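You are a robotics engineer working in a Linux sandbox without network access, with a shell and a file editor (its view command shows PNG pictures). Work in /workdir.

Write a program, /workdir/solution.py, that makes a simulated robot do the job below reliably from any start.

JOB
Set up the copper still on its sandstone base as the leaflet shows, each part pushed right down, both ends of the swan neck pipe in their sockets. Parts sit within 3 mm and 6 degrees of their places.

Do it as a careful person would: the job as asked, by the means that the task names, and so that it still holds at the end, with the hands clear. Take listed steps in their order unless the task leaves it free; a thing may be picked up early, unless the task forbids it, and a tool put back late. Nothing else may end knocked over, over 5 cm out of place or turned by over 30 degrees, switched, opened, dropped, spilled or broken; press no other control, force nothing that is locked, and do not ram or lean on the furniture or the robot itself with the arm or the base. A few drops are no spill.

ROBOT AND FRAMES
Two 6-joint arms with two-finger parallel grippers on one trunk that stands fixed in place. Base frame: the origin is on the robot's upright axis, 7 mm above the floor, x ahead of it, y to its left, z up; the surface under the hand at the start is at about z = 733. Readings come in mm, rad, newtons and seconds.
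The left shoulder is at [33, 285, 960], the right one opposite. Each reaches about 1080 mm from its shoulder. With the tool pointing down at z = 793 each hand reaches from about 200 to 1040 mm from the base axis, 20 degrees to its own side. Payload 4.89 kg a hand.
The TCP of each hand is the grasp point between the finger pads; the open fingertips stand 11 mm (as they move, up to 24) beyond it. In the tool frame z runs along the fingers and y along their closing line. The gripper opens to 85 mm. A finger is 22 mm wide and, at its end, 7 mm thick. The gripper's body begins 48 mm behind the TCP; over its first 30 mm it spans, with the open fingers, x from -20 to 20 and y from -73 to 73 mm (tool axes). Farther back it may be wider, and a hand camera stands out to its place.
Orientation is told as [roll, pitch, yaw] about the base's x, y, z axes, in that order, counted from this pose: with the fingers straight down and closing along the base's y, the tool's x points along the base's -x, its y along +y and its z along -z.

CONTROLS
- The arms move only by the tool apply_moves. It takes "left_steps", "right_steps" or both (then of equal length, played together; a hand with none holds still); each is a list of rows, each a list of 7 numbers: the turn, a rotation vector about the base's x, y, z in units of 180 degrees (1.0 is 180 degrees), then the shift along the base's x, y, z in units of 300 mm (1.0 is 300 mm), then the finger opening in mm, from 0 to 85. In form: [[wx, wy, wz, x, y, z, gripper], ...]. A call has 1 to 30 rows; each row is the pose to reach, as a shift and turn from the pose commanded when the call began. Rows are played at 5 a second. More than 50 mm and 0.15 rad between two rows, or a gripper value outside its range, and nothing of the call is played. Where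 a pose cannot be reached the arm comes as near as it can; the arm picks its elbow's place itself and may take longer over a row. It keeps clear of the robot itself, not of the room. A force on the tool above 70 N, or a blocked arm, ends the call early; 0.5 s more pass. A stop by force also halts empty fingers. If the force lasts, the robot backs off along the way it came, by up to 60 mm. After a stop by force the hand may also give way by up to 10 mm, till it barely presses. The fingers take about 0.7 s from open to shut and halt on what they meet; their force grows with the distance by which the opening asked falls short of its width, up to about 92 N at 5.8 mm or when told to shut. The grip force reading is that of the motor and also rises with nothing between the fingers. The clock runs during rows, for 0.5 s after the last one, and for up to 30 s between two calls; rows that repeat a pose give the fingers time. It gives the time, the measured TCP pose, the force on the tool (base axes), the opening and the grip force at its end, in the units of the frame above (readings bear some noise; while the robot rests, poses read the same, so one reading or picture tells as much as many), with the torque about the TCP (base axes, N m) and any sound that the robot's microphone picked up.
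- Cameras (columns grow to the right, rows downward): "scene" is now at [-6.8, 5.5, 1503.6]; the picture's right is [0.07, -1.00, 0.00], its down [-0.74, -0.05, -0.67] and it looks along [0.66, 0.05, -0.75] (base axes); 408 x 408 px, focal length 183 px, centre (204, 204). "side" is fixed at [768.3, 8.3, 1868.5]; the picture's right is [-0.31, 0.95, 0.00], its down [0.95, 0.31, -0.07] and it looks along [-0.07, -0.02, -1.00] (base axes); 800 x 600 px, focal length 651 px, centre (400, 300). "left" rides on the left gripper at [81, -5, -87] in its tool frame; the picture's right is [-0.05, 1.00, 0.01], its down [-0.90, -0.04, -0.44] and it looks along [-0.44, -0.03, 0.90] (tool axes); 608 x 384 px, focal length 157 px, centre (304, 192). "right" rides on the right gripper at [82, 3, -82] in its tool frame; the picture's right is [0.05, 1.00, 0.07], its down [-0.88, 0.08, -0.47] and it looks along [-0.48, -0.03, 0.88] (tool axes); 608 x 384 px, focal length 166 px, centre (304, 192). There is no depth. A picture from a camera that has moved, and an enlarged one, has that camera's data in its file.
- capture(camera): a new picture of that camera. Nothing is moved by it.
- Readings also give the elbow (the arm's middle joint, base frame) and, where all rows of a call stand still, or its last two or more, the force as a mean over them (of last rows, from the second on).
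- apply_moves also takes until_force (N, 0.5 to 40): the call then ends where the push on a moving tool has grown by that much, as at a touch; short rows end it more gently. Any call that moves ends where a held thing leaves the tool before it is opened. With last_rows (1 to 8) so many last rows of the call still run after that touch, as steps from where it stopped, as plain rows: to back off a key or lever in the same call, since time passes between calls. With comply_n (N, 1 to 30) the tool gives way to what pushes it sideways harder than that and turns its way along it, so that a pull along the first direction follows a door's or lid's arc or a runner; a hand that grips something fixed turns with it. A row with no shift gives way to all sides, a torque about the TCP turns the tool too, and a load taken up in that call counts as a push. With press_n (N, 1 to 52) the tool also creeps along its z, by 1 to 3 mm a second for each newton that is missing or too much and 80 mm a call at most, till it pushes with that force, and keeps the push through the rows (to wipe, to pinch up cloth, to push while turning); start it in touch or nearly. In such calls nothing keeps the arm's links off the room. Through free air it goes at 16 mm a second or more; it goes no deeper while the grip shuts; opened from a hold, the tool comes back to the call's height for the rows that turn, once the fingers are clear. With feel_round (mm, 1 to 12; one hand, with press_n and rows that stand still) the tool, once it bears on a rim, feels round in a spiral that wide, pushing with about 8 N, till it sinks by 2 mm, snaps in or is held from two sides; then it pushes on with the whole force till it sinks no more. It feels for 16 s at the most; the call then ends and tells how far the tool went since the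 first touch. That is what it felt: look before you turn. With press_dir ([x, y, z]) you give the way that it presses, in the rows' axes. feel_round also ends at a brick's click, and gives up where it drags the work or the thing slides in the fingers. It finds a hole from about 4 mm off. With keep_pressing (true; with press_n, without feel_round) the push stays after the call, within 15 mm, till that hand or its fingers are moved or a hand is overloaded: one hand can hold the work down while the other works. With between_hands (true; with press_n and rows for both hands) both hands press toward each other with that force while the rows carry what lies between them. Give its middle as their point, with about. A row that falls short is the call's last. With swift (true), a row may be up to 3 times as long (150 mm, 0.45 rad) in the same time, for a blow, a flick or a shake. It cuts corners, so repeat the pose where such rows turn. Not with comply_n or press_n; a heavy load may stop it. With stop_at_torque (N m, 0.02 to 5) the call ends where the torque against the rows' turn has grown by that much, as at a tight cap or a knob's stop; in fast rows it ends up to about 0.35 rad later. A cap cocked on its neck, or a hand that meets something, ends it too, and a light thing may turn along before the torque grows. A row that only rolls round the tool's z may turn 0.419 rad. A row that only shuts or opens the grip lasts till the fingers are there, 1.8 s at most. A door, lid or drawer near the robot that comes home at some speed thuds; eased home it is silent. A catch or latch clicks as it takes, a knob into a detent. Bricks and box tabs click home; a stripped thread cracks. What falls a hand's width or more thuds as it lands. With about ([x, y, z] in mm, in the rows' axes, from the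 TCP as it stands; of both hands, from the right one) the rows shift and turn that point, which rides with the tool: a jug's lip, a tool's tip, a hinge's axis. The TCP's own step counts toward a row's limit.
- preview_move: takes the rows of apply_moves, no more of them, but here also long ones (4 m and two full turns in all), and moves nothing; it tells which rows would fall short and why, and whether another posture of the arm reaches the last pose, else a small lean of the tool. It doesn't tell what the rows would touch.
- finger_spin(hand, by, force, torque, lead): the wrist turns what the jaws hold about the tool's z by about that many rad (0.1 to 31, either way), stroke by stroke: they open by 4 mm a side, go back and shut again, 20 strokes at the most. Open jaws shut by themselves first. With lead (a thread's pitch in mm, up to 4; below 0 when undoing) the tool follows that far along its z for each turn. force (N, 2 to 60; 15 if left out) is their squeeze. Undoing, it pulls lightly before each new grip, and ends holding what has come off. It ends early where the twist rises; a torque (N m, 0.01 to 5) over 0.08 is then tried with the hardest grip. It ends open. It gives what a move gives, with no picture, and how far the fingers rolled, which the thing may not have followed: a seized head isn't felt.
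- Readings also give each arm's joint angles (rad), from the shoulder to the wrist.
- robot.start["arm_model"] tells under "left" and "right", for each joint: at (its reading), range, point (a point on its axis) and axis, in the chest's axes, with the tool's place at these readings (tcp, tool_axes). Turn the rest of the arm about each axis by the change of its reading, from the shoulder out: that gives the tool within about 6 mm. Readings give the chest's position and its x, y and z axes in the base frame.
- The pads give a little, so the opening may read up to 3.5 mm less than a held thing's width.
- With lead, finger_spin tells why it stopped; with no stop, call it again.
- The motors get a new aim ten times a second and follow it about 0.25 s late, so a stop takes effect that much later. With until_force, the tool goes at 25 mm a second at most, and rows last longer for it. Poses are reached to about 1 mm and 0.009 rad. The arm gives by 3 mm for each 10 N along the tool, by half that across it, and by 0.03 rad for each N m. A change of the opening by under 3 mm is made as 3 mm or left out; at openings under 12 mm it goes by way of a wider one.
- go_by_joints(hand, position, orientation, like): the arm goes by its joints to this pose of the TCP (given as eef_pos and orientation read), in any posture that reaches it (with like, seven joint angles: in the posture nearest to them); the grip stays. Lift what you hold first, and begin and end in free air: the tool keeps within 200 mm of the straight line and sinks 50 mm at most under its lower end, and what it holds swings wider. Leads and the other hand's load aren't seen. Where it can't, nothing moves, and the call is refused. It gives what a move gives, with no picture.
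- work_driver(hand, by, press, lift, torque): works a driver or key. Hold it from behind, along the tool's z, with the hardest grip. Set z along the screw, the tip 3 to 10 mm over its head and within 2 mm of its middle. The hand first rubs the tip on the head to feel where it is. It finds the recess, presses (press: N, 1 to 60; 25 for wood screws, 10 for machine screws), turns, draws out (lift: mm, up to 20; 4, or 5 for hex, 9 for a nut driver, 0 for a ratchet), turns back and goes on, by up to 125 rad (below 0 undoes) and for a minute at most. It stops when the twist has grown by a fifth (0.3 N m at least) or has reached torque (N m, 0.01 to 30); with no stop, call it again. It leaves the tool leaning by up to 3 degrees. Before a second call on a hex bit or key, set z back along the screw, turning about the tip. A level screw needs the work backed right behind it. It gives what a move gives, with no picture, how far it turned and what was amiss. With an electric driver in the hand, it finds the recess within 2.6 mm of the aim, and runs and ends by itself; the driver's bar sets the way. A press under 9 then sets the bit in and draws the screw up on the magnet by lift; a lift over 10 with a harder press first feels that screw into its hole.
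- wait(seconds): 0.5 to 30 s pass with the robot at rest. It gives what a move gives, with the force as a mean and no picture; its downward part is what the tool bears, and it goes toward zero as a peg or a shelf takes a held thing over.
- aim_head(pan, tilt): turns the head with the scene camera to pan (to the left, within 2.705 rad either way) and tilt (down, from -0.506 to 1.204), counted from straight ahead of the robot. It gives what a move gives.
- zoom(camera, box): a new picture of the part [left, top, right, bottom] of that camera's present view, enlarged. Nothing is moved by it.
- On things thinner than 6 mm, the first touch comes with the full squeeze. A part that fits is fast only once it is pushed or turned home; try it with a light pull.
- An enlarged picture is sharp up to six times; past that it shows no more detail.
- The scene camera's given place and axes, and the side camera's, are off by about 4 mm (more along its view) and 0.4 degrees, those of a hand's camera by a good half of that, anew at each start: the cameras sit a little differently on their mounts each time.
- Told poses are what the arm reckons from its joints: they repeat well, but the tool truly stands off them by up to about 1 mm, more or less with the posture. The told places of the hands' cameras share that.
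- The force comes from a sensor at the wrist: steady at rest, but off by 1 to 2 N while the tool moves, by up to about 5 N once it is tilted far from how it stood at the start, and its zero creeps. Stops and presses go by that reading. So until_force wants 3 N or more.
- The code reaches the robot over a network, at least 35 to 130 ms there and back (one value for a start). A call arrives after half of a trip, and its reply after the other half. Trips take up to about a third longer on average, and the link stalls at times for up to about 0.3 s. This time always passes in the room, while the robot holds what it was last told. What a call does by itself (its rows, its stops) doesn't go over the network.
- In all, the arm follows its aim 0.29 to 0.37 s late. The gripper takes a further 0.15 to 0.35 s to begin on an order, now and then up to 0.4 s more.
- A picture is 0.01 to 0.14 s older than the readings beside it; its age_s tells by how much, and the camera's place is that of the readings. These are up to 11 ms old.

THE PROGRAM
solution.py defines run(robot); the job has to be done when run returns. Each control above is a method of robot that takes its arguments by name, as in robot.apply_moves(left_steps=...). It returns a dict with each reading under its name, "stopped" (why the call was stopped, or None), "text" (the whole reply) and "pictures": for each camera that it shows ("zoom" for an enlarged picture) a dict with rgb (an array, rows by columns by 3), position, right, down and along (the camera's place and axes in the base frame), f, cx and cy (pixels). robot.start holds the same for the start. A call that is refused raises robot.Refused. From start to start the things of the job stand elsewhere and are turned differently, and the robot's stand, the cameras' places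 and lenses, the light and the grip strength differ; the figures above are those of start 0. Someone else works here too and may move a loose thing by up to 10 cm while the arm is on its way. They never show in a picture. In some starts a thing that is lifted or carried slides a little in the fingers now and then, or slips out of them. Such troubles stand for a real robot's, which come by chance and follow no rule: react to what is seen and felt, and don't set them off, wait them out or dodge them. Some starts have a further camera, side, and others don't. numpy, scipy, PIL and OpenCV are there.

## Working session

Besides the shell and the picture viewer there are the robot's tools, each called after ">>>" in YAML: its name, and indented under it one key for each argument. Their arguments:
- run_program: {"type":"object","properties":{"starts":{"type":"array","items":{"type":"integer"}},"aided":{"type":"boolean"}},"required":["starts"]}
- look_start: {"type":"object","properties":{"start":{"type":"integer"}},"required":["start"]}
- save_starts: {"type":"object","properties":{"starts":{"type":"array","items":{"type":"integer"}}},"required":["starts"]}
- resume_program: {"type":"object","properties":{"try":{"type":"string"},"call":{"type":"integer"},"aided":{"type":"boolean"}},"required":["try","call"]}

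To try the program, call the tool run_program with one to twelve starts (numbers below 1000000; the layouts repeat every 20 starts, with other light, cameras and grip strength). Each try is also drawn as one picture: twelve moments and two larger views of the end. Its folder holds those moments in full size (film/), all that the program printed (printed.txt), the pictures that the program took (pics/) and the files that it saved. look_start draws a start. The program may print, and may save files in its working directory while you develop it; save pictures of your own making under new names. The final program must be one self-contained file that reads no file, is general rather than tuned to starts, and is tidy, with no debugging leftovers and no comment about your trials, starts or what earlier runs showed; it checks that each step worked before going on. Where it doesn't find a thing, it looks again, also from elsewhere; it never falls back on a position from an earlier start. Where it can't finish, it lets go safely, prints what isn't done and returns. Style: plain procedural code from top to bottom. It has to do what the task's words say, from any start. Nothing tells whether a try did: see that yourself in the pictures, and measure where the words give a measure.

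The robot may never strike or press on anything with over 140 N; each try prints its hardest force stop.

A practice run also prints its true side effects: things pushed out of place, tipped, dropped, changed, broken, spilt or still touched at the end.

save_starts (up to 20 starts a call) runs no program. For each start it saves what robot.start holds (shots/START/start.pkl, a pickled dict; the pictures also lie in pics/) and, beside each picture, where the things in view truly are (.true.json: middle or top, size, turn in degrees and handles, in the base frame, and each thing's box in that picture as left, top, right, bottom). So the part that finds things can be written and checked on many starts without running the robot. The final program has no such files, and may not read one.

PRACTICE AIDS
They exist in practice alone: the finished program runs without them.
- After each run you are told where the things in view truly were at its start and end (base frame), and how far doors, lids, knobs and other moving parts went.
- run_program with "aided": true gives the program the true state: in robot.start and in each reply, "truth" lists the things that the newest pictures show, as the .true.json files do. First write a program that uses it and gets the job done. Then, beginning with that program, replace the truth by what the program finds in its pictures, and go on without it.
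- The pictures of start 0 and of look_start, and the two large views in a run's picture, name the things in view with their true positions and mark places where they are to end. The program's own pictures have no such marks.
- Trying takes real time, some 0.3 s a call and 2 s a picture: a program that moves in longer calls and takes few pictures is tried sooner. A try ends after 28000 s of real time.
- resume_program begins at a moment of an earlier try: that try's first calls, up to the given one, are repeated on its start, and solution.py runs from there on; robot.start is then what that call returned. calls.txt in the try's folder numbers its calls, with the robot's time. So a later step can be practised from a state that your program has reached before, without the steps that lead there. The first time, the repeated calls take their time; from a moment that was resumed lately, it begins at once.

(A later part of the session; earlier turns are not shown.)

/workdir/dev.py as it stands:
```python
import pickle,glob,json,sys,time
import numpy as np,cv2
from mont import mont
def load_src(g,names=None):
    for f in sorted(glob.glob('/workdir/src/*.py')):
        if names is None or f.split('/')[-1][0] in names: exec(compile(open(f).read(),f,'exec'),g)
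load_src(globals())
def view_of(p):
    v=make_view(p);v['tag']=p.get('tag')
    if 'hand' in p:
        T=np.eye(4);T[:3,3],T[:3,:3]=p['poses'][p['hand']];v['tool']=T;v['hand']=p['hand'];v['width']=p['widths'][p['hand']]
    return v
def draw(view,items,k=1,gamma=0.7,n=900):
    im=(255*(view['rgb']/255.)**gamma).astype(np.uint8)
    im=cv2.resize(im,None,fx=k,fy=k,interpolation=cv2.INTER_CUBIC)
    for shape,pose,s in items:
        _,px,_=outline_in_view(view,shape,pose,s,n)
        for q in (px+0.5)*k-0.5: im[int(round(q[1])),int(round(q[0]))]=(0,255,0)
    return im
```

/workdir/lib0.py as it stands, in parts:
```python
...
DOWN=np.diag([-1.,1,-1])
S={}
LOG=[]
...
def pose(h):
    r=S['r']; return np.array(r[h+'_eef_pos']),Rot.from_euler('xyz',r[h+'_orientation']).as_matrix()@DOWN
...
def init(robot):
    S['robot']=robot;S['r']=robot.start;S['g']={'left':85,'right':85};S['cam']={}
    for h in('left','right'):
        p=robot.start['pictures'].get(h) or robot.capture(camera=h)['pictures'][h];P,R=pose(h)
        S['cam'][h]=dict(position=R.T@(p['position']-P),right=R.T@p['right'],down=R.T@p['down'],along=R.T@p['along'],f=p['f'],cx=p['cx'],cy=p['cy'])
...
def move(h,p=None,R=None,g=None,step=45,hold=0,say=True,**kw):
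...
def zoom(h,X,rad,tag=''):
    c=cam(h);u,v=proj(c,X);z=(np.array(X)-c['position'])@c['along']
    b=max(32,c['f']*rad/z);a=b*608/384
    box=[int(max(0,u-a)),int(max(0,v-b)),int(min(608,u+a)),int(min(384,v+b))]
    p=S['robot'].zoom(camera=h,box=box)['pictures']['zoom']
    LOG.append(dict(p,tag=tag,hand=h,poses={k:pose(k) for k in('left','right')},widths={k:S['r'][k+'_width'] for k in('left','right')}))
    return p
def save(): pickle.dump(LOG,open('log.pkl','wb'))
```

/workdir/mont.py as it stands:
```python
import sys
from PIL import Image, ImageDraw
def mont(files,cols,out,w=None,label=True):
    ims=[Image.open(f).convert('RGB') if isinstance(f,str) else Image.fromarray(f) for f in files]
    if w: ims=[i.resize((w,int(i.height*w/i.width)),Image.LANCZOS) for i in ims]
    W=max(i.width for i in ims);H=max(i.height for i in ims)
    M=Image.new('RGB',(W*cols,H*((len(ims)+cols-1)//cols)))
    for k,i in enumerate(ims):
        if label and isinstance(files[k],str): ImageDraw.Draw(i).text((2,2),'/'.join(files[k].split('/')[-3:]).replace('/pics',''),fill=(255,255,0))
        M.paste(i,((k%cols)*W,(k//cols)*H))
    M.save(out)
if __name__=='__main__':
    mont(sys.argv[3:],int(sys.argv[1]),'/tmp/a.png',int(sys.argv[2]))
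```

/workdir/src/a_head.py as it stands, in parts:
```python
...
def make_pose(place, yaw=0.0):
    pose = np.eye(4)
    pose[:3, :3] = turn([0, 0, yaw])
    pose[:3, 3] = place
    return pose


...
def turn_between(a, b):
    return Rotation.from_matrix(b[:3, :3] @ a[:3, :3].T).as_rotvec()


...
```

```bash
cd /workdir; cat > ex4.py <<'E'
def run(robot):
    init(robot);h='right'
    t=[t for t in robot.start['truth'] if 'base' in t['name']][0];c=np.array(t['centre']);c[2]=t['foot_top_z'][0]+20
    move('left',[500,430,1150],DOWN,say=False)
    move(h,c+[30,0,170],DOWN,say=False)
    P0,R0=pose(h);cum=np.zeros(6)
    def st(d,pic=True):
        d=np.array(d,float);cum[:]+=d
        S['r']=robot.apply_moves(right_steps=[[*(d[:3]/np.pi),*(d[3:]/300),85]])
        P,R=pose(h);print(cum[3:].round(2),cum[:3].round(4),'read',(P-P0).round(1),Rot.from_matrix(R@R0.T).as_rotvec().round(3))
        if pic:zoom(h,c,110,'base');LOG[-1]['cum']=cum.copy()
    for k in range(7):st([0,0,0,.25,0,0])
    for k in range(5):st([0,0,0,0,-.4,0])
    for k in range(5):st([0,0.003,0,0,0,0])
    for k in range(3):st([0,0,0,0,0,20]);st([0,0,0,0,0,-20])
    for k in range(4):st([0,0,0,0,0,-5])
    save()
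E
cat lib0.py ex4.py > solution.py
cat > t7.py <<'E'
from dev import *
np.set_printoptions(precision=2,suppress=True,linewidth=160)
L=pickle.load(open(sorted(glob.glob('runs/*_start1/log.pkl'))[-1],'rb'))
B=make_pose([635,-2,745],np.radians(-76));s=254.2/270;ref=None
for p in L:
    v=view_of(p);P,_=fit([v],SHAPES['base'],B,s,(9,9,9,.03,.03,.03,0),5);P,_=fit([v],SHAPES['base'],P,s,(9,9,9,.03,.03,.03,0),.6)
    if ref is None:ref=P;M=np.linalg.inv(v['tool'])@v['pose'];T0=v['tool'];c0=p['cum']
    T=ref@np.linalg.inv(P)@v['pose']@np.linalg.inv(M);C=v['pose']@np.linalg.inv(M)
    f=lambda T:np.r_[T[:3,3]-T0[:3,3],1000*turn_between(T0,T)].round(1)
    print('seen',f(T),'tool-seen',f(v['tool'])-f(T),'cam-seen',f(C)-f(T))
E
```

```text
(no output)
```

>>> run_program:
  starts: [1]
  aided: true

```text
start 1: the program ran to its end; ended at 31 s after 56 calls; force stops 0; side effects: none; picture: runs/008_start1/film.png
truly, at the start (base frame, mm): sandstone still base middle [635.0, -2.0, 800.0], turned -76.0 degrees; brass spirit burner middle [554.0, -371.0, 763.0], turned -168.0 degrees; iron stove drum middle [561.0, 223.0, 771.0], turned -82.0 degrees; copper still pot middle [570.0, 414.0, 779.0], turned -95.0 degrees; brass herb column middle [780.0, 122.0, 763.0], turned -11.0 degrees; copper onion dome middle [843.0, -27.0, 772.0], turned 35.0 degrees; blue scent flask middle [478.0, 232.0, 773.0], turned -130.0 degrees; iron ring bracket middle [560.0, -249.0, 756.0], turned 87.0 degrees; copper cooler drum middle [510.0, -98.0, 785.0], turned -2.0 degrees; copper swan neck pipe middle [670.0, -301.0, 803.0], turned -103.0 degrees; pipe holder middle [670.0, -301.0, 781.0], turned -103.0 degrees
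truly, at the end (base frame, mm): sandstone still base middle [635.0, -2.0, 800.0], turned -76.0 degrees; brass spirit burner middle [554.0, -371.0, 763.0], turned -168.0 degrees; iron stove drum middle [561.0, 223.0, 771.0], turned -82.0 degrees; copper still pot middle [570.0, 414.0, 779.0], turned -95.0 degrees; brass herb column middle [780.0, 122.0, 763.0], turned -11.0 degrees; copper onion dome middle [843.0, -27.0, 772.0], turned 35.0 degrees; blue scent flask middle [478.0, 232.0, 773.0], turned -130.0 degrees; iron ring bracket middle [560.0, -249.0, 756.0], turned 87.0 degrees; copper cooler drum middle [510.0, -98.0, 785.0], turned -2.0 degrees; copper swan neck pipe middle [670.0, -301.0, 803.0], turned -103.0 degrees; pipe holder middle [670.0, -301.0, 781.0], turned -103.0 degrees; bag of rose petals middle [961.0, -245.0, 764.0], turned -103.0 degrees; leaflet middle [978.0, 262.0, 870.0], turned -91.0 degrees
[0.25 0.   0.  ] [0. 0. 0.] read [ 0.9 -0.1 -0.5] [0.002 0.    0.   ]
[0.5 0.  0. ] [0. 0. 0.] read [ 0.9 -0.1 -0.5] [0.002 0.    0.   ]
[0.75 0.   0.  ] [0. 0. 0.] read [ 0.9 -0.1 -0.5] [0.002 0.    0.   ]
[1. 0. 0.] [0. 0. 0.] read [ 0.9 -0.1 -0.5] [0.002 0.    0.   ]
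[1.25 0.   0.  ] [0. 0. 0.] read [ 0.9 -0.1 -0.5] [0.002 0.    0.   ]
[1.5 0.  0. ] [0. 0. 0.] read [ 1.9  0.  -0.1] [0.002 0.    0.   ]
[1.75 0.   0.  ] [0. 0. 0.] read [ 1.9  0.  -0.1] [0.002 0.    0.   ]
[ 1.75 -0.4   0.  ] [0. 0. 0.] read [ 1.9  0.  -0.1] [0.002 0.    0.   ]
[ 1.75 -0.8   0.  ] [0. 0. 0.] read [ 1.9 -1.1 -0.3] [0.002 0.    0.   ]
[ 1.75 -1.2   0.  ] [0. 0. 0.] read [ 1.9 -1.  -0.3] [0.002 0.    0.   ]
[ 1.75 -1.6   0.  ] [0. 0. 0.] read [ 1.9 -2.  -0.4] [0.002 0.    0.   ]
[ 1.75 -2.    0.  ] [0. 0. 0.] read [ 1.9 -2.  -0.3] [0.002 0.    0.   ]
[ 1.75 -2.    0.  ] [0.    0.003 0.   ] read [ 1.9 -2.  -0.3] [0.002 0.    0.   ]
[ 1.75 -2.    0.  ] [0.    0.006 0.   ] read [ 1.8 -2.  -0.2] [ 0.002  0.009 -0.   ]
[ 1.75 -2.    0.  ] [0.    0.009 0.   ] read [ 1.8 -2.  -0.2] [ 0.002  0.009 -0.   ]
[ 1.75 -2.    0.  ] [0.    0.012 0.   ] read [ 1.8 -2.  -0.2] [ 0.002  0.009 -0.   ]
[ 1.75 -2.    0.  ] [0.    0.015 0.   ] read [ 1.8 -2.  -0.1] [0.    0.016 0.   ]
[ 1.75 -2.   20.  ] [0.    0.015 0.   ] read [ 1.9 -2.1 19.6] [0.    0.017 0.   ]
[ 1.75 -2.    0.  ] [0.    0.015 0.   ] read [ 1.9 -2.2  0. ] [0.    0.017 0.   ]
[ 1.75 -2.   20.  ] [0.    0.015 0.   ] read [ 2.1 -2.  19.9] [0.    0.017 0.   ]
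[ 1.75 -2.    0.  ] [0.    0.015 0.   ] read [ 1.1 -1.9  0.1] [0.    0.016 0.   ]
[ 1.75 -2.   20.  ] [0.    0.015 0.   ] read [ 1.7 -2.  20. ] [0.    0.016 0.   ]
[ 1.75 -2.    0.  ] [0.    0.015 0.   ] read [ 1.7 -1.8  0. ] [0.    0.017 0.   ]
[ 1.75 -2.   -5.  ] [0.    0.015 0.   ] read [ 1.7 -2.  -5.5] [0.    0.017 0.   ]
[  1.75  -2.   -10.  ] [0.    0.015 0.   ] read [  2.1  -1.7 -10.6] [0.    0.016 0.   ]
[  1.75  -2.   -15.  ] [0.    0.015 0.   ] read [  1.7  -1.8 -15.6] [0.    0.017 0.   ]
[  1.75  -2.   -20.  ] [0.    0.015 0.   ] read [  1.5  -1.8 -20.3] [0.    0.017 0.   ]
```

```bash
cd /workdir; head -8 runs/008_start1/printed.txt; python3 t7.py | awk 'NR%2==1'
```

```text
[0.25 0.   0.  ] [0. 0. 0.] read [ 0.9 -0.1 -0.5] [0.002 0.    0.   ]
[0.5 0.  0. ] [0. 0. 0.] read [ 0.9 -0.1 -0.5] [0.002 0.    0.   ]
[0.75 0.   0.  ] [0. 0. 0.] read [ 0.9 -0.1 -0.5] [0.002 0.    0.   ]
[1. 0. 0.] [0. 0. 0.] read [ 0.9 -0.1 -0.5] [0.002 0.    0.   ]
[1.25 0.   0.  ] [0. 0. 0.] read [ 0.9 -0.1 -0.5] [0.002 0.    0.   ]
[1.5 0.  0. ] [0. 0. 0.] read [ 1.9  0.  -0.1] [0.002 0.    0.   ]
[1.75 0.   0.  ] [0. 0. 0.] read [ 1.9  0.  -0.1] [0.002 0.    0.   ]
[ 1.75 -0.4   0.  ] [0. 0. 0.] read [ 1.9  0.  -0.1] [0.002 0.    0.   ]
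seen [ 0.  0. -0. -0. -0. -0.] tool-seen [0. 0. 0. 0. 0. 0.] cam-seen [ 0. -0.  0.  0.  0.  0.]
seen [-0.1  0.   0.  -0.1 -0.2 -0. ] tool-seen [0.1 0.  0.  0.1 0.2 0. ] cam-seen [ 0.  -0.   0.   0.   0.2  0. ]
seen [-0.   0.   0.  -0.   0.1  0. ] tool-seen [ 0.   0.   0.   0.  -0.1  0. ] cam-seen [-0.1  0.   0.   0.  -0.1  0. ]
seen [ 0.8  0.1  0.1 -0.4 -1.  -0.1] tool-seen [0.2 0.  0.3 0.4 1.  0.1] cam-seen [-0.1 -0.2  0.   0.8  0.9  0. ]
seen [ 1.1 -0.9  0.  -0.2  0.1 -0.2] tool-seen [-0.1 -0.1  0.2  0.2 -0.1  0.2] cam-seen [ 0.  -0.1  0.   0.4 -0.3  0.1]
seen [ 1.  -1.9 -0.  -0.   0.1 -0. ] tool-seen [ 0.   0.   0.1  0.  -0.1  0. ] cam-seen [ 0.   0.1 -0.1  0.1 -0.3 -0.4]
seen [ 1.1 -1.9  0.1  0.1 -0.2  0. ] tool-seen [-0.1  0.   0.1 -0.1  0.2  0. ] cam-seen [-0.1  0.1 -0.1 -0.1 -0.1 -0.4]
seen [ 0.9 -1.9  0.2 -0.5  8.4 -0. ] tool-seen [0.  0.  0.1 0.5 0.6 0. ] cam-seen [ 0.2  0.2  0.   0.3 -0.2 -0.2]
seen [ 0.9 -1.9  0.2 -0.8 17.3  0.1] tool-seen [ 0.   0.   0.2 -1.2 -1.3 -0.1] cam-seen [ 0.1  0.   0.  -0.1  0.2 -0.4]
seen [ 1.  -1.8  0.4 -1.2 17.5 -0. ] tool-seen [ 0.  -0.3  0.1 -0.8 -0.5  0. ] cam-seen [ 0.   0.  -0.1  0.8 -0.1  0. ]
seen [ 0.1 -1.7  0.6 -1.1 16.9 -0. ] tool-seen [ 0.1 -0.1  0.  -0.9 -0.9  0. ] cam-seen [ 0.2 -0.1 -0.3  0.6  0.4  0. ]
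seen [ 0.8 -1.7  0.2 -1.2 17.2 -0.2] tool-seen [ 0.   0.   0.3 -0.8 -0.2  0.2] cam-seen [-0.1  0.  -0.3  0.4  0.1  0.1]
seen [  0.8  -1.5 -10.2  -1.4  16.6  -0.1] tool-seen [ 0.4 -0.1  0.1 -0.6 -0.6  0.1] cam-seen [ 0.  -0.1  0.1  1.   0.7  0.1]
seen [  0.4  -1.7 -20.   -1.3  17.4  -0.1] tool-seen [ 0.2  0.   0.2 -0.7 -0.4  0.1] cam-seen [ 0.1 -0.1  0.1  0.4  0.2  0.1]
```

```bash
cd /workdir && ls -la . src && cat src/a_head.py src/b_mesh.py src/c_shapes.py
```

```text
.:
total 108
drwxr-xr-x  7 agent agent 4096 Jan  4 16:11 .
drwxr-xr-x 22 root  root  4096 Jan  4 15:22 ..
-rw-r--r--  1 agent agent 2838 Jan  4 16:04 ba.py
-rw-r--r--  1 agent agent  836 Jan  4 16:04 dev.py
-rw-r--r--  1 agent agent 2268 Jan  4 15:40 ex1.py
-rw-r--r--  1 agent agent 1198 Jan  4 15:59 ex2.py
-rw-r--r--  1 agent agent 3124 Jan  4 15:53 ex3.py
-rw-r--r--  1 agent agent  855 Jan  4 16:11 ex4.py
-rw-r--r--  1 agent agent 2353 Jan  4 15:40 lib0.py
-rw-r--r--  1 agent agent 1306 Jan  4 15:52 m_base.py
-rw-r--r--  1 agent agent 3292 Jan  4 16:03 models_dev.py
-rw-r--r--  1 agent agent  724 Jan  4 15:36 mont.py
drwxr-xr-x  2 agent agent 4096 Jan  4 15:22 pics
-rw-r--r--  1 agent agent 1275 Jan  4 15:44 rect.py
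drwxr-xr-x 22 agent agent 4096 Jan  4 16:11 runs
drwxr-xr-x 22 agent agent 4096 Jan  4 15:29 shots
-rw-r--r--  1 agent agent 3208 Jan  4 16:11 solution.py
drwxr-xr-x  2 agent agent 4096 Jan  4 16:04 src
drwxr-xr-x  3 agent agent 4096 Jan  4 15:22 start0
-rw-r--r--  1 agent agent 1623 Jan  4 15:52 t1.py
-rw-r--r--  1 agent agent  478 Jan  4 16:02 t2.py
-rw-r--r--  1 agent agent 1822 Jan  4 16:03 t3.py
-rw-r--r--  1 agent agent 1774 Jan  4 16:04 t4.py
-rw-r--r--  1 agent agent 1256 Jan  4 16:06 t5.py
-rw-r--r--  1 agent agent  288 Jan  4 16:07 t6.py
-rw-r--r--  1 agent agent  673 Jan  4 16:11 t7.py
-rw-r--r--  1 agent agent  626 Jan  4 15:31 tr.py

src:
total 36
drwxr-xr-x 2 agent agent 4096 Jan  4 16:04 .
drwxr-xr-x 7 agent agent 4096 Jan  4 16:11 ..
-rw-r--r-- 1 agent agent 1315 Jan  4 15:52 a_head.py
-rw-r--r-- 1 agent agent 2677 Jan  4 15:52 b_mesh.py
-rw-r--r-- 1 agent agent 2590 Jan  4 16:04 c_shapes.py
-rw-r--r-- 1 agent agent 5619 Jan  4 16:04 d_fit.py
-rw-r--r-- 1 agent agent 7147 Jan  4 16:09 e_find.py
"""Sets up the copper still in the order of its leaflet.

Every thing has a small mesh (mm, at scale 1). Its outline is searched for in the pictures and then
fitted to their edges. Poses are 4 x 4 matrices in the base frame.
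"""
import cv2
import numpy as np
from scipy.spatial.transform import Rotation


# ---------------------------------------------------------------- poses

def make_pose(place, yaw=0.0):
    pose = np.eye(4)
    pose[:3, :3] = turn([0, 0, yaw])
    pose[:3, 3] = place
    return pose


def turn(vector):
    return Rotation.from_rotvec(vector).as_matrix()


def turn_between(a, b):
    return Rotation.from_matrix(b[:3, :3] @ a[:3, :3].T).as_rotvec()


def apply(pose, points):
    return np.asarray(points, float) @ pose[:3, :3].T + pose[:3, 3]


def yaw_of(pose):
    """Heading of a thing or of a tool that points down; both have their y to the left at zero."""
    return np.arctan2(-pose[0, 1], pose[1, 1])


def tilt_of(pose):
    return np.arccos(np.clip(pose[2, 2], -1, 1))


def wrap(angle):
    return (angle + np.pi) % (2 * np.pi) - np.pi


def unit(vectors):
    return vectors / (np.linalg.norm(vectors, axis=-1, keepdims=True) + 1e-12)


def tool_pose(place, yaw):
    """The tool pointing straight down."""
    return make_pose(place, yaw) @ np.diag([-1.0, 1.0, -1.0, 1.0])


# ---------------------------------------------------------------- shapes

def loft(rings):
    """Triangles that join a row of closed rings of points."""
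    a, d = rings[:-1], rings[1:]
    b, c = np.roll(a, -1, axis=1), np.roll(d, -1, axis=1)
    return np.concatenate([np.stack([a, b, c], 2), np.stack([a, c, d], 2)]).reshape(-1, 3, 3)


def lathe(profile, x=0.0, y=0.0, sides=36):
    """A round body from (radius, height) pairs: out along the foot, up the outside, down the inside."""
    a = np.arange(sides) * 2 * np.pi / sides
    return loft(np.array([np.c_[x + r * np.cos(a), y + r * np.sin(a), np.full(sides, z)] for r, z in profile]))


def block(profile, x=0.0, y=0.0):
    """A square body from (half length, half width, height) rows, ordered as for lathe."""
    return loft(np.array([[(x + a, y - b, z), (x + a, y + b, z), (x - a, y + b, z), (x - a, y - b, z)]
                          for a, b, z in profile], float))


def box(x, y, half_x, half_y, low, high):
    return block([(0, 0, low), (half_x, half_y, low), (half_x, half_y, high), (0, 0, high)], x, y)


def tube(path, radius, sides=16):
    """A closed tube along (x, z) points."""
    path = np.insert(np.array(path, float), 1, 0, axis=1)
    runs = unit(np.diff(path, axis=0))
    ways = unit(np.r_[runs[:1], runs] + np.r_[runs, runs[-1:]])
    a = np.arange(sides)[:, None] * 2 * np.pi / sides
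    rings = [p + radius * (np.cos(a) * [0, 1, 0] + np.sin(a) * np.cross(w, [0, 1, 0])) for p, w in zip(path, ways)]
    return loft(np.array([path[0] + 0 * a] + rings + [path[-1] + 0 * a]))


def make_shape(*pieces):
    """Joins (colour, triangles) pieces and lists their edges, each with the normals of its two faces."""
    faces, colours, ends, normals = [], [], [], []
    for colour, triangles in pieces:
        cross = np.cross(triangles[:, 1] - triangles[:, 0], triangles[:, 2] - triangles[:, 0])
        real = np.linalg.norm(cross, axis=1) > 1e-6
        faces.append(triangles[real])
        colours += [colour] * int(real.sum())
        seen = {}
        for corners, normal in zip(triangles[real].round(6).tolist(), unit(cross[real])):
            for a, b in zip(corners, corners[1:] + corners[:1]):
                other = seen.pop((*b, *a), None)
                if other is None:
                    seen[(*a, *b)] = normal
                elif other @ normal < 0.99999:
                    ends.append((a, b))
                    normals.append((normal, other))
    normals = np.array(normals)
    return {"faces": np.concatenate(faces), "colours": np.array(colours), "ends": np.array(ends),
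            "normals": normals, "sharp": (normals[:, 0] * normals[:, 1]).sum(1) < 0.73}


def ring(inner, outer, low, high, x=0.0, y=0.0):
    return lathe([(inner, low), (outer, low), (outer, high), (inner, high), (inner, low)], x, y)


def bend(x, z, radius, start, end):
    return [(x + radius * np.cos(a), z + radius * np.sin(a)) for a in np.radians(np.linspace(start, end, 6))]


SHAPES = {
    "base": make_shape(
        ("stone", box(0, 0, 135, 74.8, 0, 18.4)),
        ("brass", ring(20.8, 25.3, 20, 26, x=-70)),
        ("brass", ring(22.8, 25.2, 20, 26, x=75)),
        ("iron", block([(0, 0, 20), (8.8, 8.8, 20), (8.8, 8.8, 87.7), (5.8, 5.8, 87.7), (5.8, 5.8, 118),
                        (0, 0, 118)], 75, 48))),
    "burner": make_shape(
        ("brass", lathe([(0, 0.5), (19, 0.5), (19, 22), (7, 27), (6, 33), (3, 33), (3, 40), (0, 40)]))),
    "stove": make_shape(("iron", ring(27.2, 30, 0.2, 55.8))),
    "pot": make_shape(
        ("copper", lathe([(0, 0), (26.3, 0), (26.3, 6), (30.5, 6), (33, 8), (37.5, 14), (41, 22), (42, 27),
                          (40.7, 33), (37.2, 40), (30.5, 47), (24.5, 52.2), (24.5, 73.8), (22.2, 73.8),
                          (22.2, 8), (0, 8)]))),
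    "column": make_shape(
        ("brass", lathe([(0, 0), (20.6, 0), (20.6, 9), (24.5, 9), (24.5, 39.7), (22, 39.7), (21.5, 12),
                         (18, 3), (0, 3)]))),
    "dome": make_shape(
        ("copper", lathe([(0, 0), (20.6, 0), (20.6, 9), (25.5, 9), (28, 14), (29, 20), (28.3, 28), (23.2, 35),
                          (16, 41), (9, 46), (8.5, 58), (6.4, 58), (5.3, 46), (0, 46)]))),
    "flask": make_shape(
        ("blue", lathe([(0, 0.5), (21, 0.5), (21, 36), (11, 48), (11, 60), (7.8, 60), (7.8, 4), (0, 4)]))),
    "bracket": make_shape(
        ("iron", ring(19, 27, 0, 7, y=-48)),
        ("iron", block([(6.8, 6.8, 0), (11, 11, 0), (11, 11, 24), (6.8, 6.8, 24), (6.8, 6.8, 0)])),
        ("iron", box(0, -16.5, 7, 5.5, 0, 7))),
    "cooler": make_shape(
        ("copper", lathe([(0, 0), (18, 0), (18, 10), (26, 10), (26, 72.5), (23, 76), (8.5, 76), (8.5, 86.8),
                          (6.1, 86.8), (5.3, 75), (0, 75)]))),
    "pipe": make_shape(
        ("copper", tube([(-72.5, 52)] + bend(-60, 77.8, 12.5, 180, 83) + bend(60, 62.8, 12.5, 83, 0)
                        + [(72.5, 0)], 4.45)),
        ("sleeve", tube([(-26.3, 85.9), (27.3, 79.2)], 8))),
    "holder": make_shape(
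        ("wood", box(0, 0, 95, 30, 0, 12)),
        ("wood", box(-72.5, 0, 13.5, 13.5, 12, 78)),
        ("wood", box(72.5, 0, 13.5, 13.5, 12, 26))),
    "leaflet": make_shape(
        ("paper", block([(0, 0, 0), (212, 97, 0), (212, 1, 269), (0, 0, 269)]))),
}
```

```bash
cd /workdir && cat src/d_fit.py src/e_find.py
```

```text
# ---------------------------------------------------------------- outlines and their fit to edges

def project(view, points):
    local = (points - view["pose"][:3, 3]) @ view["pose"][:3, :3]
    return view["centre"] + view["f"] * local[..., :2] / np.maximum(local[..., 2:], 1.0)


def in_picture(view, pixels, margin=2):
    return ((pixels > margin) & (pixels < np.array(view["rgb"].shape[1::-1]) - 1 - margin)).all(-1)


def sample(image, pixels):
    pixels = pixels.astype(np.float32)
    return cv2.remap(image, pixels[..., 0], pixels[..., 1], cv2.INTER_LINEAR, borderMode=cv2.BORDER_REPLICATE)


def hidden(points, faces, eye, slack=1.5):
    """Which points lie more than slack behind one of the triangles, as seen from eye."""
    corners = faces - eye
    corners = corners[np.linalg.det(corners) < -1e-3]
    rays = (points - eye).astype(np.float32)
    mix = np.linalg.inv(corners).astype(np.float32)
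    a, b, c = (mix[:, :, k] @ rays.T for k in range(3))
    behind = a + b + c > 1 + slack / np.linalg.norm(rays, axis=1)
    return (behind & (a > 0) & (b > 0) & (c > 0)).any(0)


def outline(shape, eye, count):
    """Evenly spread points, with their directions, on the edges that show from eye (in the shape's frame)."""
    ends = shape["ends"]
    facing = np.einsum("efk,ek->ef", shape["normals"], eye - ends[:, 0]) > 0
    ends = ends[(facing[:, 0] != facing[:, 1]) | (facing[:, 0] & shape["sharp"])]
    lengths = np.linalg.norm(unit(ends[:, 1] - eye) - unit(ends[:, 0] - eye), axis=1)
    total = np.cumsum(lengths)
    marks = (np.arange(count) + 0.5) * total[-1] / count
    index = np.searchsorted(total, marks)
    runs = ends[index, 1] - ends[index, 0]
    points = ends[index, 1] - runs * ((total[index] - marks) / lengths[index])[:, None]
    shown = ~hidden(points, shape["faces"], eye)
    return points[shown], unit(runs[shown])


def outline_in_view(view, shape, pose, scale, count):
    """The outline's points in the base frame, their pixels and their normals in the picture."""
    eye = view["pose"][:3, 3]
    points, ways = outline(shape, apply(np.linalg.inv(pose), eye) / scale, count)
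    points, ways = apply(pose, points * scale), ways @ pose[:3, :3].T
    pixels = project(view, points)
    across = unit(project(view, points + 0.1 * ways) - pixels)[:, ::-1] * [1, -1]
    shown = in_picture(view, pixels) & ~hidden(points, view["cover"], eye)
    return points[shown], pixels[shown], across[shown]


def nearest_edges(view, pixels, across, reach):
    """For each pixel, the offset along its normal to the likeliest edge within reach, and that edge's strength."""
    steps = np.arange(-np.ceil(2.5 * reach) - 2, np.ceil(2.5 * reach) + 2.1, 0.5)
    lines = pixels[:, None] + steps[:, None] * across[:, None]
    along = (across[:, ::-1] * [1, -1])[:, None]
    profile = np.mean([sample(view["smooth"], lines + k * along) for k in (-1.5, 0, 1.5)], axis=0)
    slope = np.linalg.norm(profile[:, 2:] - profile[:, :-2], axis=2)
    before, here, after = slope[:, :-2], slope[:, 1:-1], slope[:, 2:]
    offsets = steps[2:-2] + 0.25 * (after - before) / np.maximum(2 * here - before - after, 1e-6)
    peaks = here * ((here >= before) & (here > after) & (here > view["grain"]))
    best = (np.arange(len(pixels)), np.argmax(peaks ** 0.7 * np.exp(-0.5 * (offsets / reach) ** 2), axis=1))
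    return np.where(peaks[best] > 0, offsets[best], 0), peaks[best]


def edge_equations(view, shape, pose, scale, reach_mm, count):
    """Outline points, how their offsets (mm) grow with their motion, the offsets, and weights."""
    points, pixels, across = outline_in_view(view, shape, pose, scale, count)
    if len(points) < 10:
        return np.zeros((0, 3)), np.zeros((0, 3)), np.zeros(0), np.zeros(0)
    local = (points - view["pose"][:3, 3]) @ view["pose"][:3, :3]
    pixel_mm = local[:, 2] / view["f"]
    reach = np.clip(reach_mm / np.median(pixel_mm), 1.0, 16.0)
    offsets, strength = nearest_edges(view, pixels, across, reach)
    gradient = np.c_[across, -(across * local[:, :2]).sum(1) / local[:, 2]] @ view["pose"][:3, :3].T
    weights = strength / (strength + view["grain"]) / (1 + (offsets / reach) ** 2) ** 2 / (reach * pixel_mm) ** 2
    return points, gradient, offsets * pixel_mm, weights


def motion_rows(pose, points, gradient):
    """How the offsets change as the points shift along, turn about and grow from the axes of pose."""
    points, gradient = apply(np.linalg.inv(pose), points), gradient @ pose[:3, :3]
    return np.c_[gradient, np.cross(points, gradient), (points * gradient).sum(1)]


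def nudge(pose, step):
    """The pose shifted along and turned about its own axes."""
    change = make_pose(step[:3])
    change[:3, :3] = turn(step[3:6])
    return pose @ change


def fit(views, shape, pose, scale, freedom, reach_mm):
    """Draws a pose and scale onto the nearest edges.

    freedom tells how far they may be off: along and about the shape's own axes, and in scale.
    """
    stiffness = 1 / (np.array(freedom, float) + 1e-6) ** 2
    gone = np.zeros(7)
    for reach in list(np.geomspace(max(reach_mm, 0.6), 0.5, 7)) + [0.4]:
        matrix, pull = np.diag(stiffness), -stiffness * gone
        for view in views:
            points, gradient, offsets, weights = edge_equations(view, shape, pose, scale, reach, 300)
            rows = motion_rows(pose, points, gradient)
            matrix += rows.T @ (rows * weights[:, None])
            pull += rows.T @ (weights * offsets)
        step = np.linalg.solve(matrix, pull)
        gone += step
        pose, scale = nudge(pose, step), scale * (1 + step[6])
    return pose, scale


# ---------------------------------------------------------------- finding things in a picture

# Hue (degrees), saturation, and brightness as a share of the table's: each from, to.
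COLOURS = {
    "stone": (5, 44, 0.33, 0.70, 0.85, 99), "wood": (12, 44, 0.33, 0.74, 0.45, 2.2),
    "paper": (-40, 100, -1, 0.38, 1.05, 99), "copper": (-10, 33, 0.57, 2, 0.15, 99),
    "brass": (28, 72, 0.50, 2, 0.20, 99), "blue": (203, 245, 0.44, 2, 0.15, 2.5),
    "iron": (-99, 999, -1, 2, -1, 0.42), "sleeve": (0, 45, 0.20, 0.72, 0.20, 1.0),
}

# How far a pose may be off, as fit takes it.
STANDING = (20, 20, 0.7, 0, 0, 0.3, 0.003)
ANY_SIZE = (30, 30, 0, 0, 0, 0.3, 0.05)


def make_view(picture):
    """A picture with its camera's pose and the maps that searches and fits work on."""
    pose = make_pose(picture["position"])
    pose[:3, :3] = Rotation.from_matrix(np.c_[picture["right"], picture["down"], picture["along"]]).as_matrix()
    smooth = cv2.GaussianBlur(picture["rgb"].astype(np.float32), (0, 0), 0.7)
    gx, gy = cv2.Sobel(smooth, -1, 1, 0) / 8, cv2.Sobel(smooth, -1, 0, 1) / 8
    xx, yy, xy = (gx * gx).sum(2), (gy * gy).sum(2), (gx * gy).sum(2)
    grain = max(1.5, 1.5 * float(np.sqrt(np.median(xx + yy))))
    edges = np.dstack([xx - yy, 2 * xy]) / (xx + yy + (2.5 * grain) ** 2)[..., None]
    hsv = cv2.cvtColor(smooth, cv2.COLOR_RGB2HSV)
    hsv[..., 0] = (hsv[..., 0] + 60) % 360 - 60
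    table = ((abs(hsv[..., 0] - 160) < 85) | (hsv[..., 1] < 0.15)) & (hsv[..., 2] > 50)
    hsv[..., 2] /= np.median(hsv[..., 2][table]) if table.mean() > 0.05 else 90
    return {"rgb": picture["rgb"], "pose": pose, "f": picture["f"], "smooth": smooth, "grain": grain,
            "centre": np.array([picture["cx"], picture["cy"]]) - 0.5, "edges": edges, "hsv": hsv,
            "table": table.astype(np.float32), "cover": np.zeros((0, 3, 3))}


def likeness(hsv, colour):
    """From 0 to 1, how well each pixel has one of the COLOURS."""
    low, high = np.array(COLOURS[colour], np.float32).reshape(3, 2).T
    like = np.clip(0.5 + np.minimum(hsv - low, high - hsv) / np.float32([8, 0.1, 0.15]), 0, 1).prod(-1)
    glint = (colour in ("copper", "brass")) & (hsv[..., 2] > 1.6) & (hsv[..., 0] < 75)
    return np.maximum(like, np.float32(0.6) * glint)


def extent(shape):
    """The middle of a shape and half its size along its axes."""
    low, high = shape["faces"].min((0, 1)), shape["faces"].max((0, 1))
    return (low + high) / 2, (high - low) / 2


def agreement(edges, pixels, across):
    """From -1 to 1, how well the picture's edges at these pixels lie at right angles to across."""
    found = sample(edges, pixels)
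    return found[..., 0] * (across[:, 0] ** 2 - across[:, 1] ** 2) + found[..., 1] * 2 * across.prod(1)


def match(view, shape, pose, scale):
    """From 0 to 1, how well the picture shows this shape at this pose, by its edges and its colours."""
    _, pixels, across = outline_in_view(view, shape, pose, scale, 300)
    if len(pixels) < 25:
        return 0.0
    near = pixels + np.array([-1, 0, 1])[:, None, None] * across
    edges = np.clip((agreement(view["edges"], near, across).max(0) - 0.25) / 0.45, 0, 1).mean()
    eye, faces = view["pose"][:3, 3], apply(pose, shape["faces"] * scale)
    areas = np.cumsum(np.maximum(-np.linalg.det(faces - eye), 0))
    index = np.searchsorted(areas, (np.arange(150) + 0.5) * areas[-1] / 150)
    spots = np.einsum("nc,nck->nk", np.random.default_rng(0).dirichlet([1, 1, 1], 150), faces[index])
    pixels = project(view, spots)
    shown = in_picture(view, pixels) & ~hidden(spots, np.r_[faces, view["cover"]], eye)
    if not shown.any():
        return 0.0
    hsv = view["hsv"][tuple(pixels[shown, ::-1].round().astype(int).T)]
    wanted = shape["colours"][index][shown]
    share = sum(likeness(hsv[wanted == colour], colour).sum() for colour in set(wanted)) / len(wanted)
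    return float(edges * min(1.0, 0.4 + share))


def search(view, shape, poses, scale, span, step, freedom, axes=np.eye(3)[:2], keep=3):
    """Tries the poses, shifted by up to span along axes; fits the best few; gives (match, pose, scale)."""
    marks = np.arange(-np.ceil(span / step), np.ceil(span / step) + 1) * step
    shifts = np.stack(np.meshgrid(*[marks] * len(axes)), -1).reshape(-1, len(axes)) @ axes
    middle = extent(shape)[0] * scale
    depth = max(apply(np.linalg.inv(view["pose"]) @ poses[0], middle)[2], 50)
    edges = cv2.GaussianBlur(view["edges"], (0, 0), max(0.6 * step * view["f"] / depth, 0.5))
    tried = []
    for pose in poses:
        points, _, across = outline_in_view(view, shape, pose, scale, 160)
        if len(points) >= 15:
            pixels = project(view, points + shifts[:, None])
            scores = (agreement(edges, pixels, across) * in_picture(view, pixels)).sum(1) / (len(points) + 20)
            tried.append((scores.max(), make_pose(shifts[scores.argmax()]) @ pose))
    best = (0.0, poses[0], scale)
    for _, pose in sorted(tried, key=lambda entry: -entry[0])[:keep]:
        pose, size = fit([view], shape, pose, scale, freedom, step)
        best = max(best, (match(view, shape, pose, size), pose, size), key=lambda entry: entry[0])
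    return best


def colour_spots(view, colour, middle, span, radius, count):
    """The likeliest places, level with middle and within span of it, of a patch of colour with this radius."""
    step = max(radius / 6, 3.0)
    marks = np.arange(-span - 2 * radius, span + 2 * radius, step)
    places = middle + np.stack(np.meshgrid(marks, marks, [0.0]), -1)[:, :, 0]
    pixels = project(view, places)
    free = np.ones(view["rgb"].shape[:2], np.uint8)
    for corners in np.clip(project(view, view["cover"]), -9999, 9999).astype(np.int32):
        cv2.fillConvexPoly(free, corners, 0)
    patch = sample(likeness(view["hsv"], colour) * free, pixels) * in_picture(view, pixels)
    patch = cv2.GaussianBlur(patch, (0, 0), 0.8 * radius / step) * (radius / step) ** 2 / 4
    xx, yy, xy = (cv2.Sobel(patch, -1, *order) for order in ((2, 0), (0, 2), (1, 1)))
    blob = -(xx + yy) / 2 - np.hypot((xx - yy) / 2, xy)
    peaks = (blob == cv2.dilate(blob, np.ones((7, 7)))) & (blob > 0.03)
    peaks &= np.linalg.norm(places - middle, axis=-1) <= span
    on_table = cv2.GaussianBlur(sample(view["table"], pixels) * in_picture(view, pixels), (0, 0), 1.5 * radius / step)
    return places[peaks][np.argsort(-(blob * (0.02 + on_table ** 2))[peaks])[:count]]


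def find(view, shape, poses, scale, span, freedom=STANDING, count=5):
    """Looks for a shape in any of these poses, with its middle within span of the first one's."""
    middle, half = (scale * value for value in extent(shape))
    radius = np.sqrt(np.prod(np.sort(half)[1:]))
    best = (0.0, poses[0], scale)
    for spot in colour_spots(view, shape["colours"][0], apply(poses[0], middle), span, radius, count):
        there = [make_pose((spot - apply(pose, middle)) * [1, 1, 0]) @ pose for pose in poses]
        found = search(view, shape, there, scale, 0.7 * half.max(), half.max() / 16, freedom, keep=5)
        best = max(best, found, key=lambda entry: entry[0])
        if best[0] > 0.8:
            break
    return best
```

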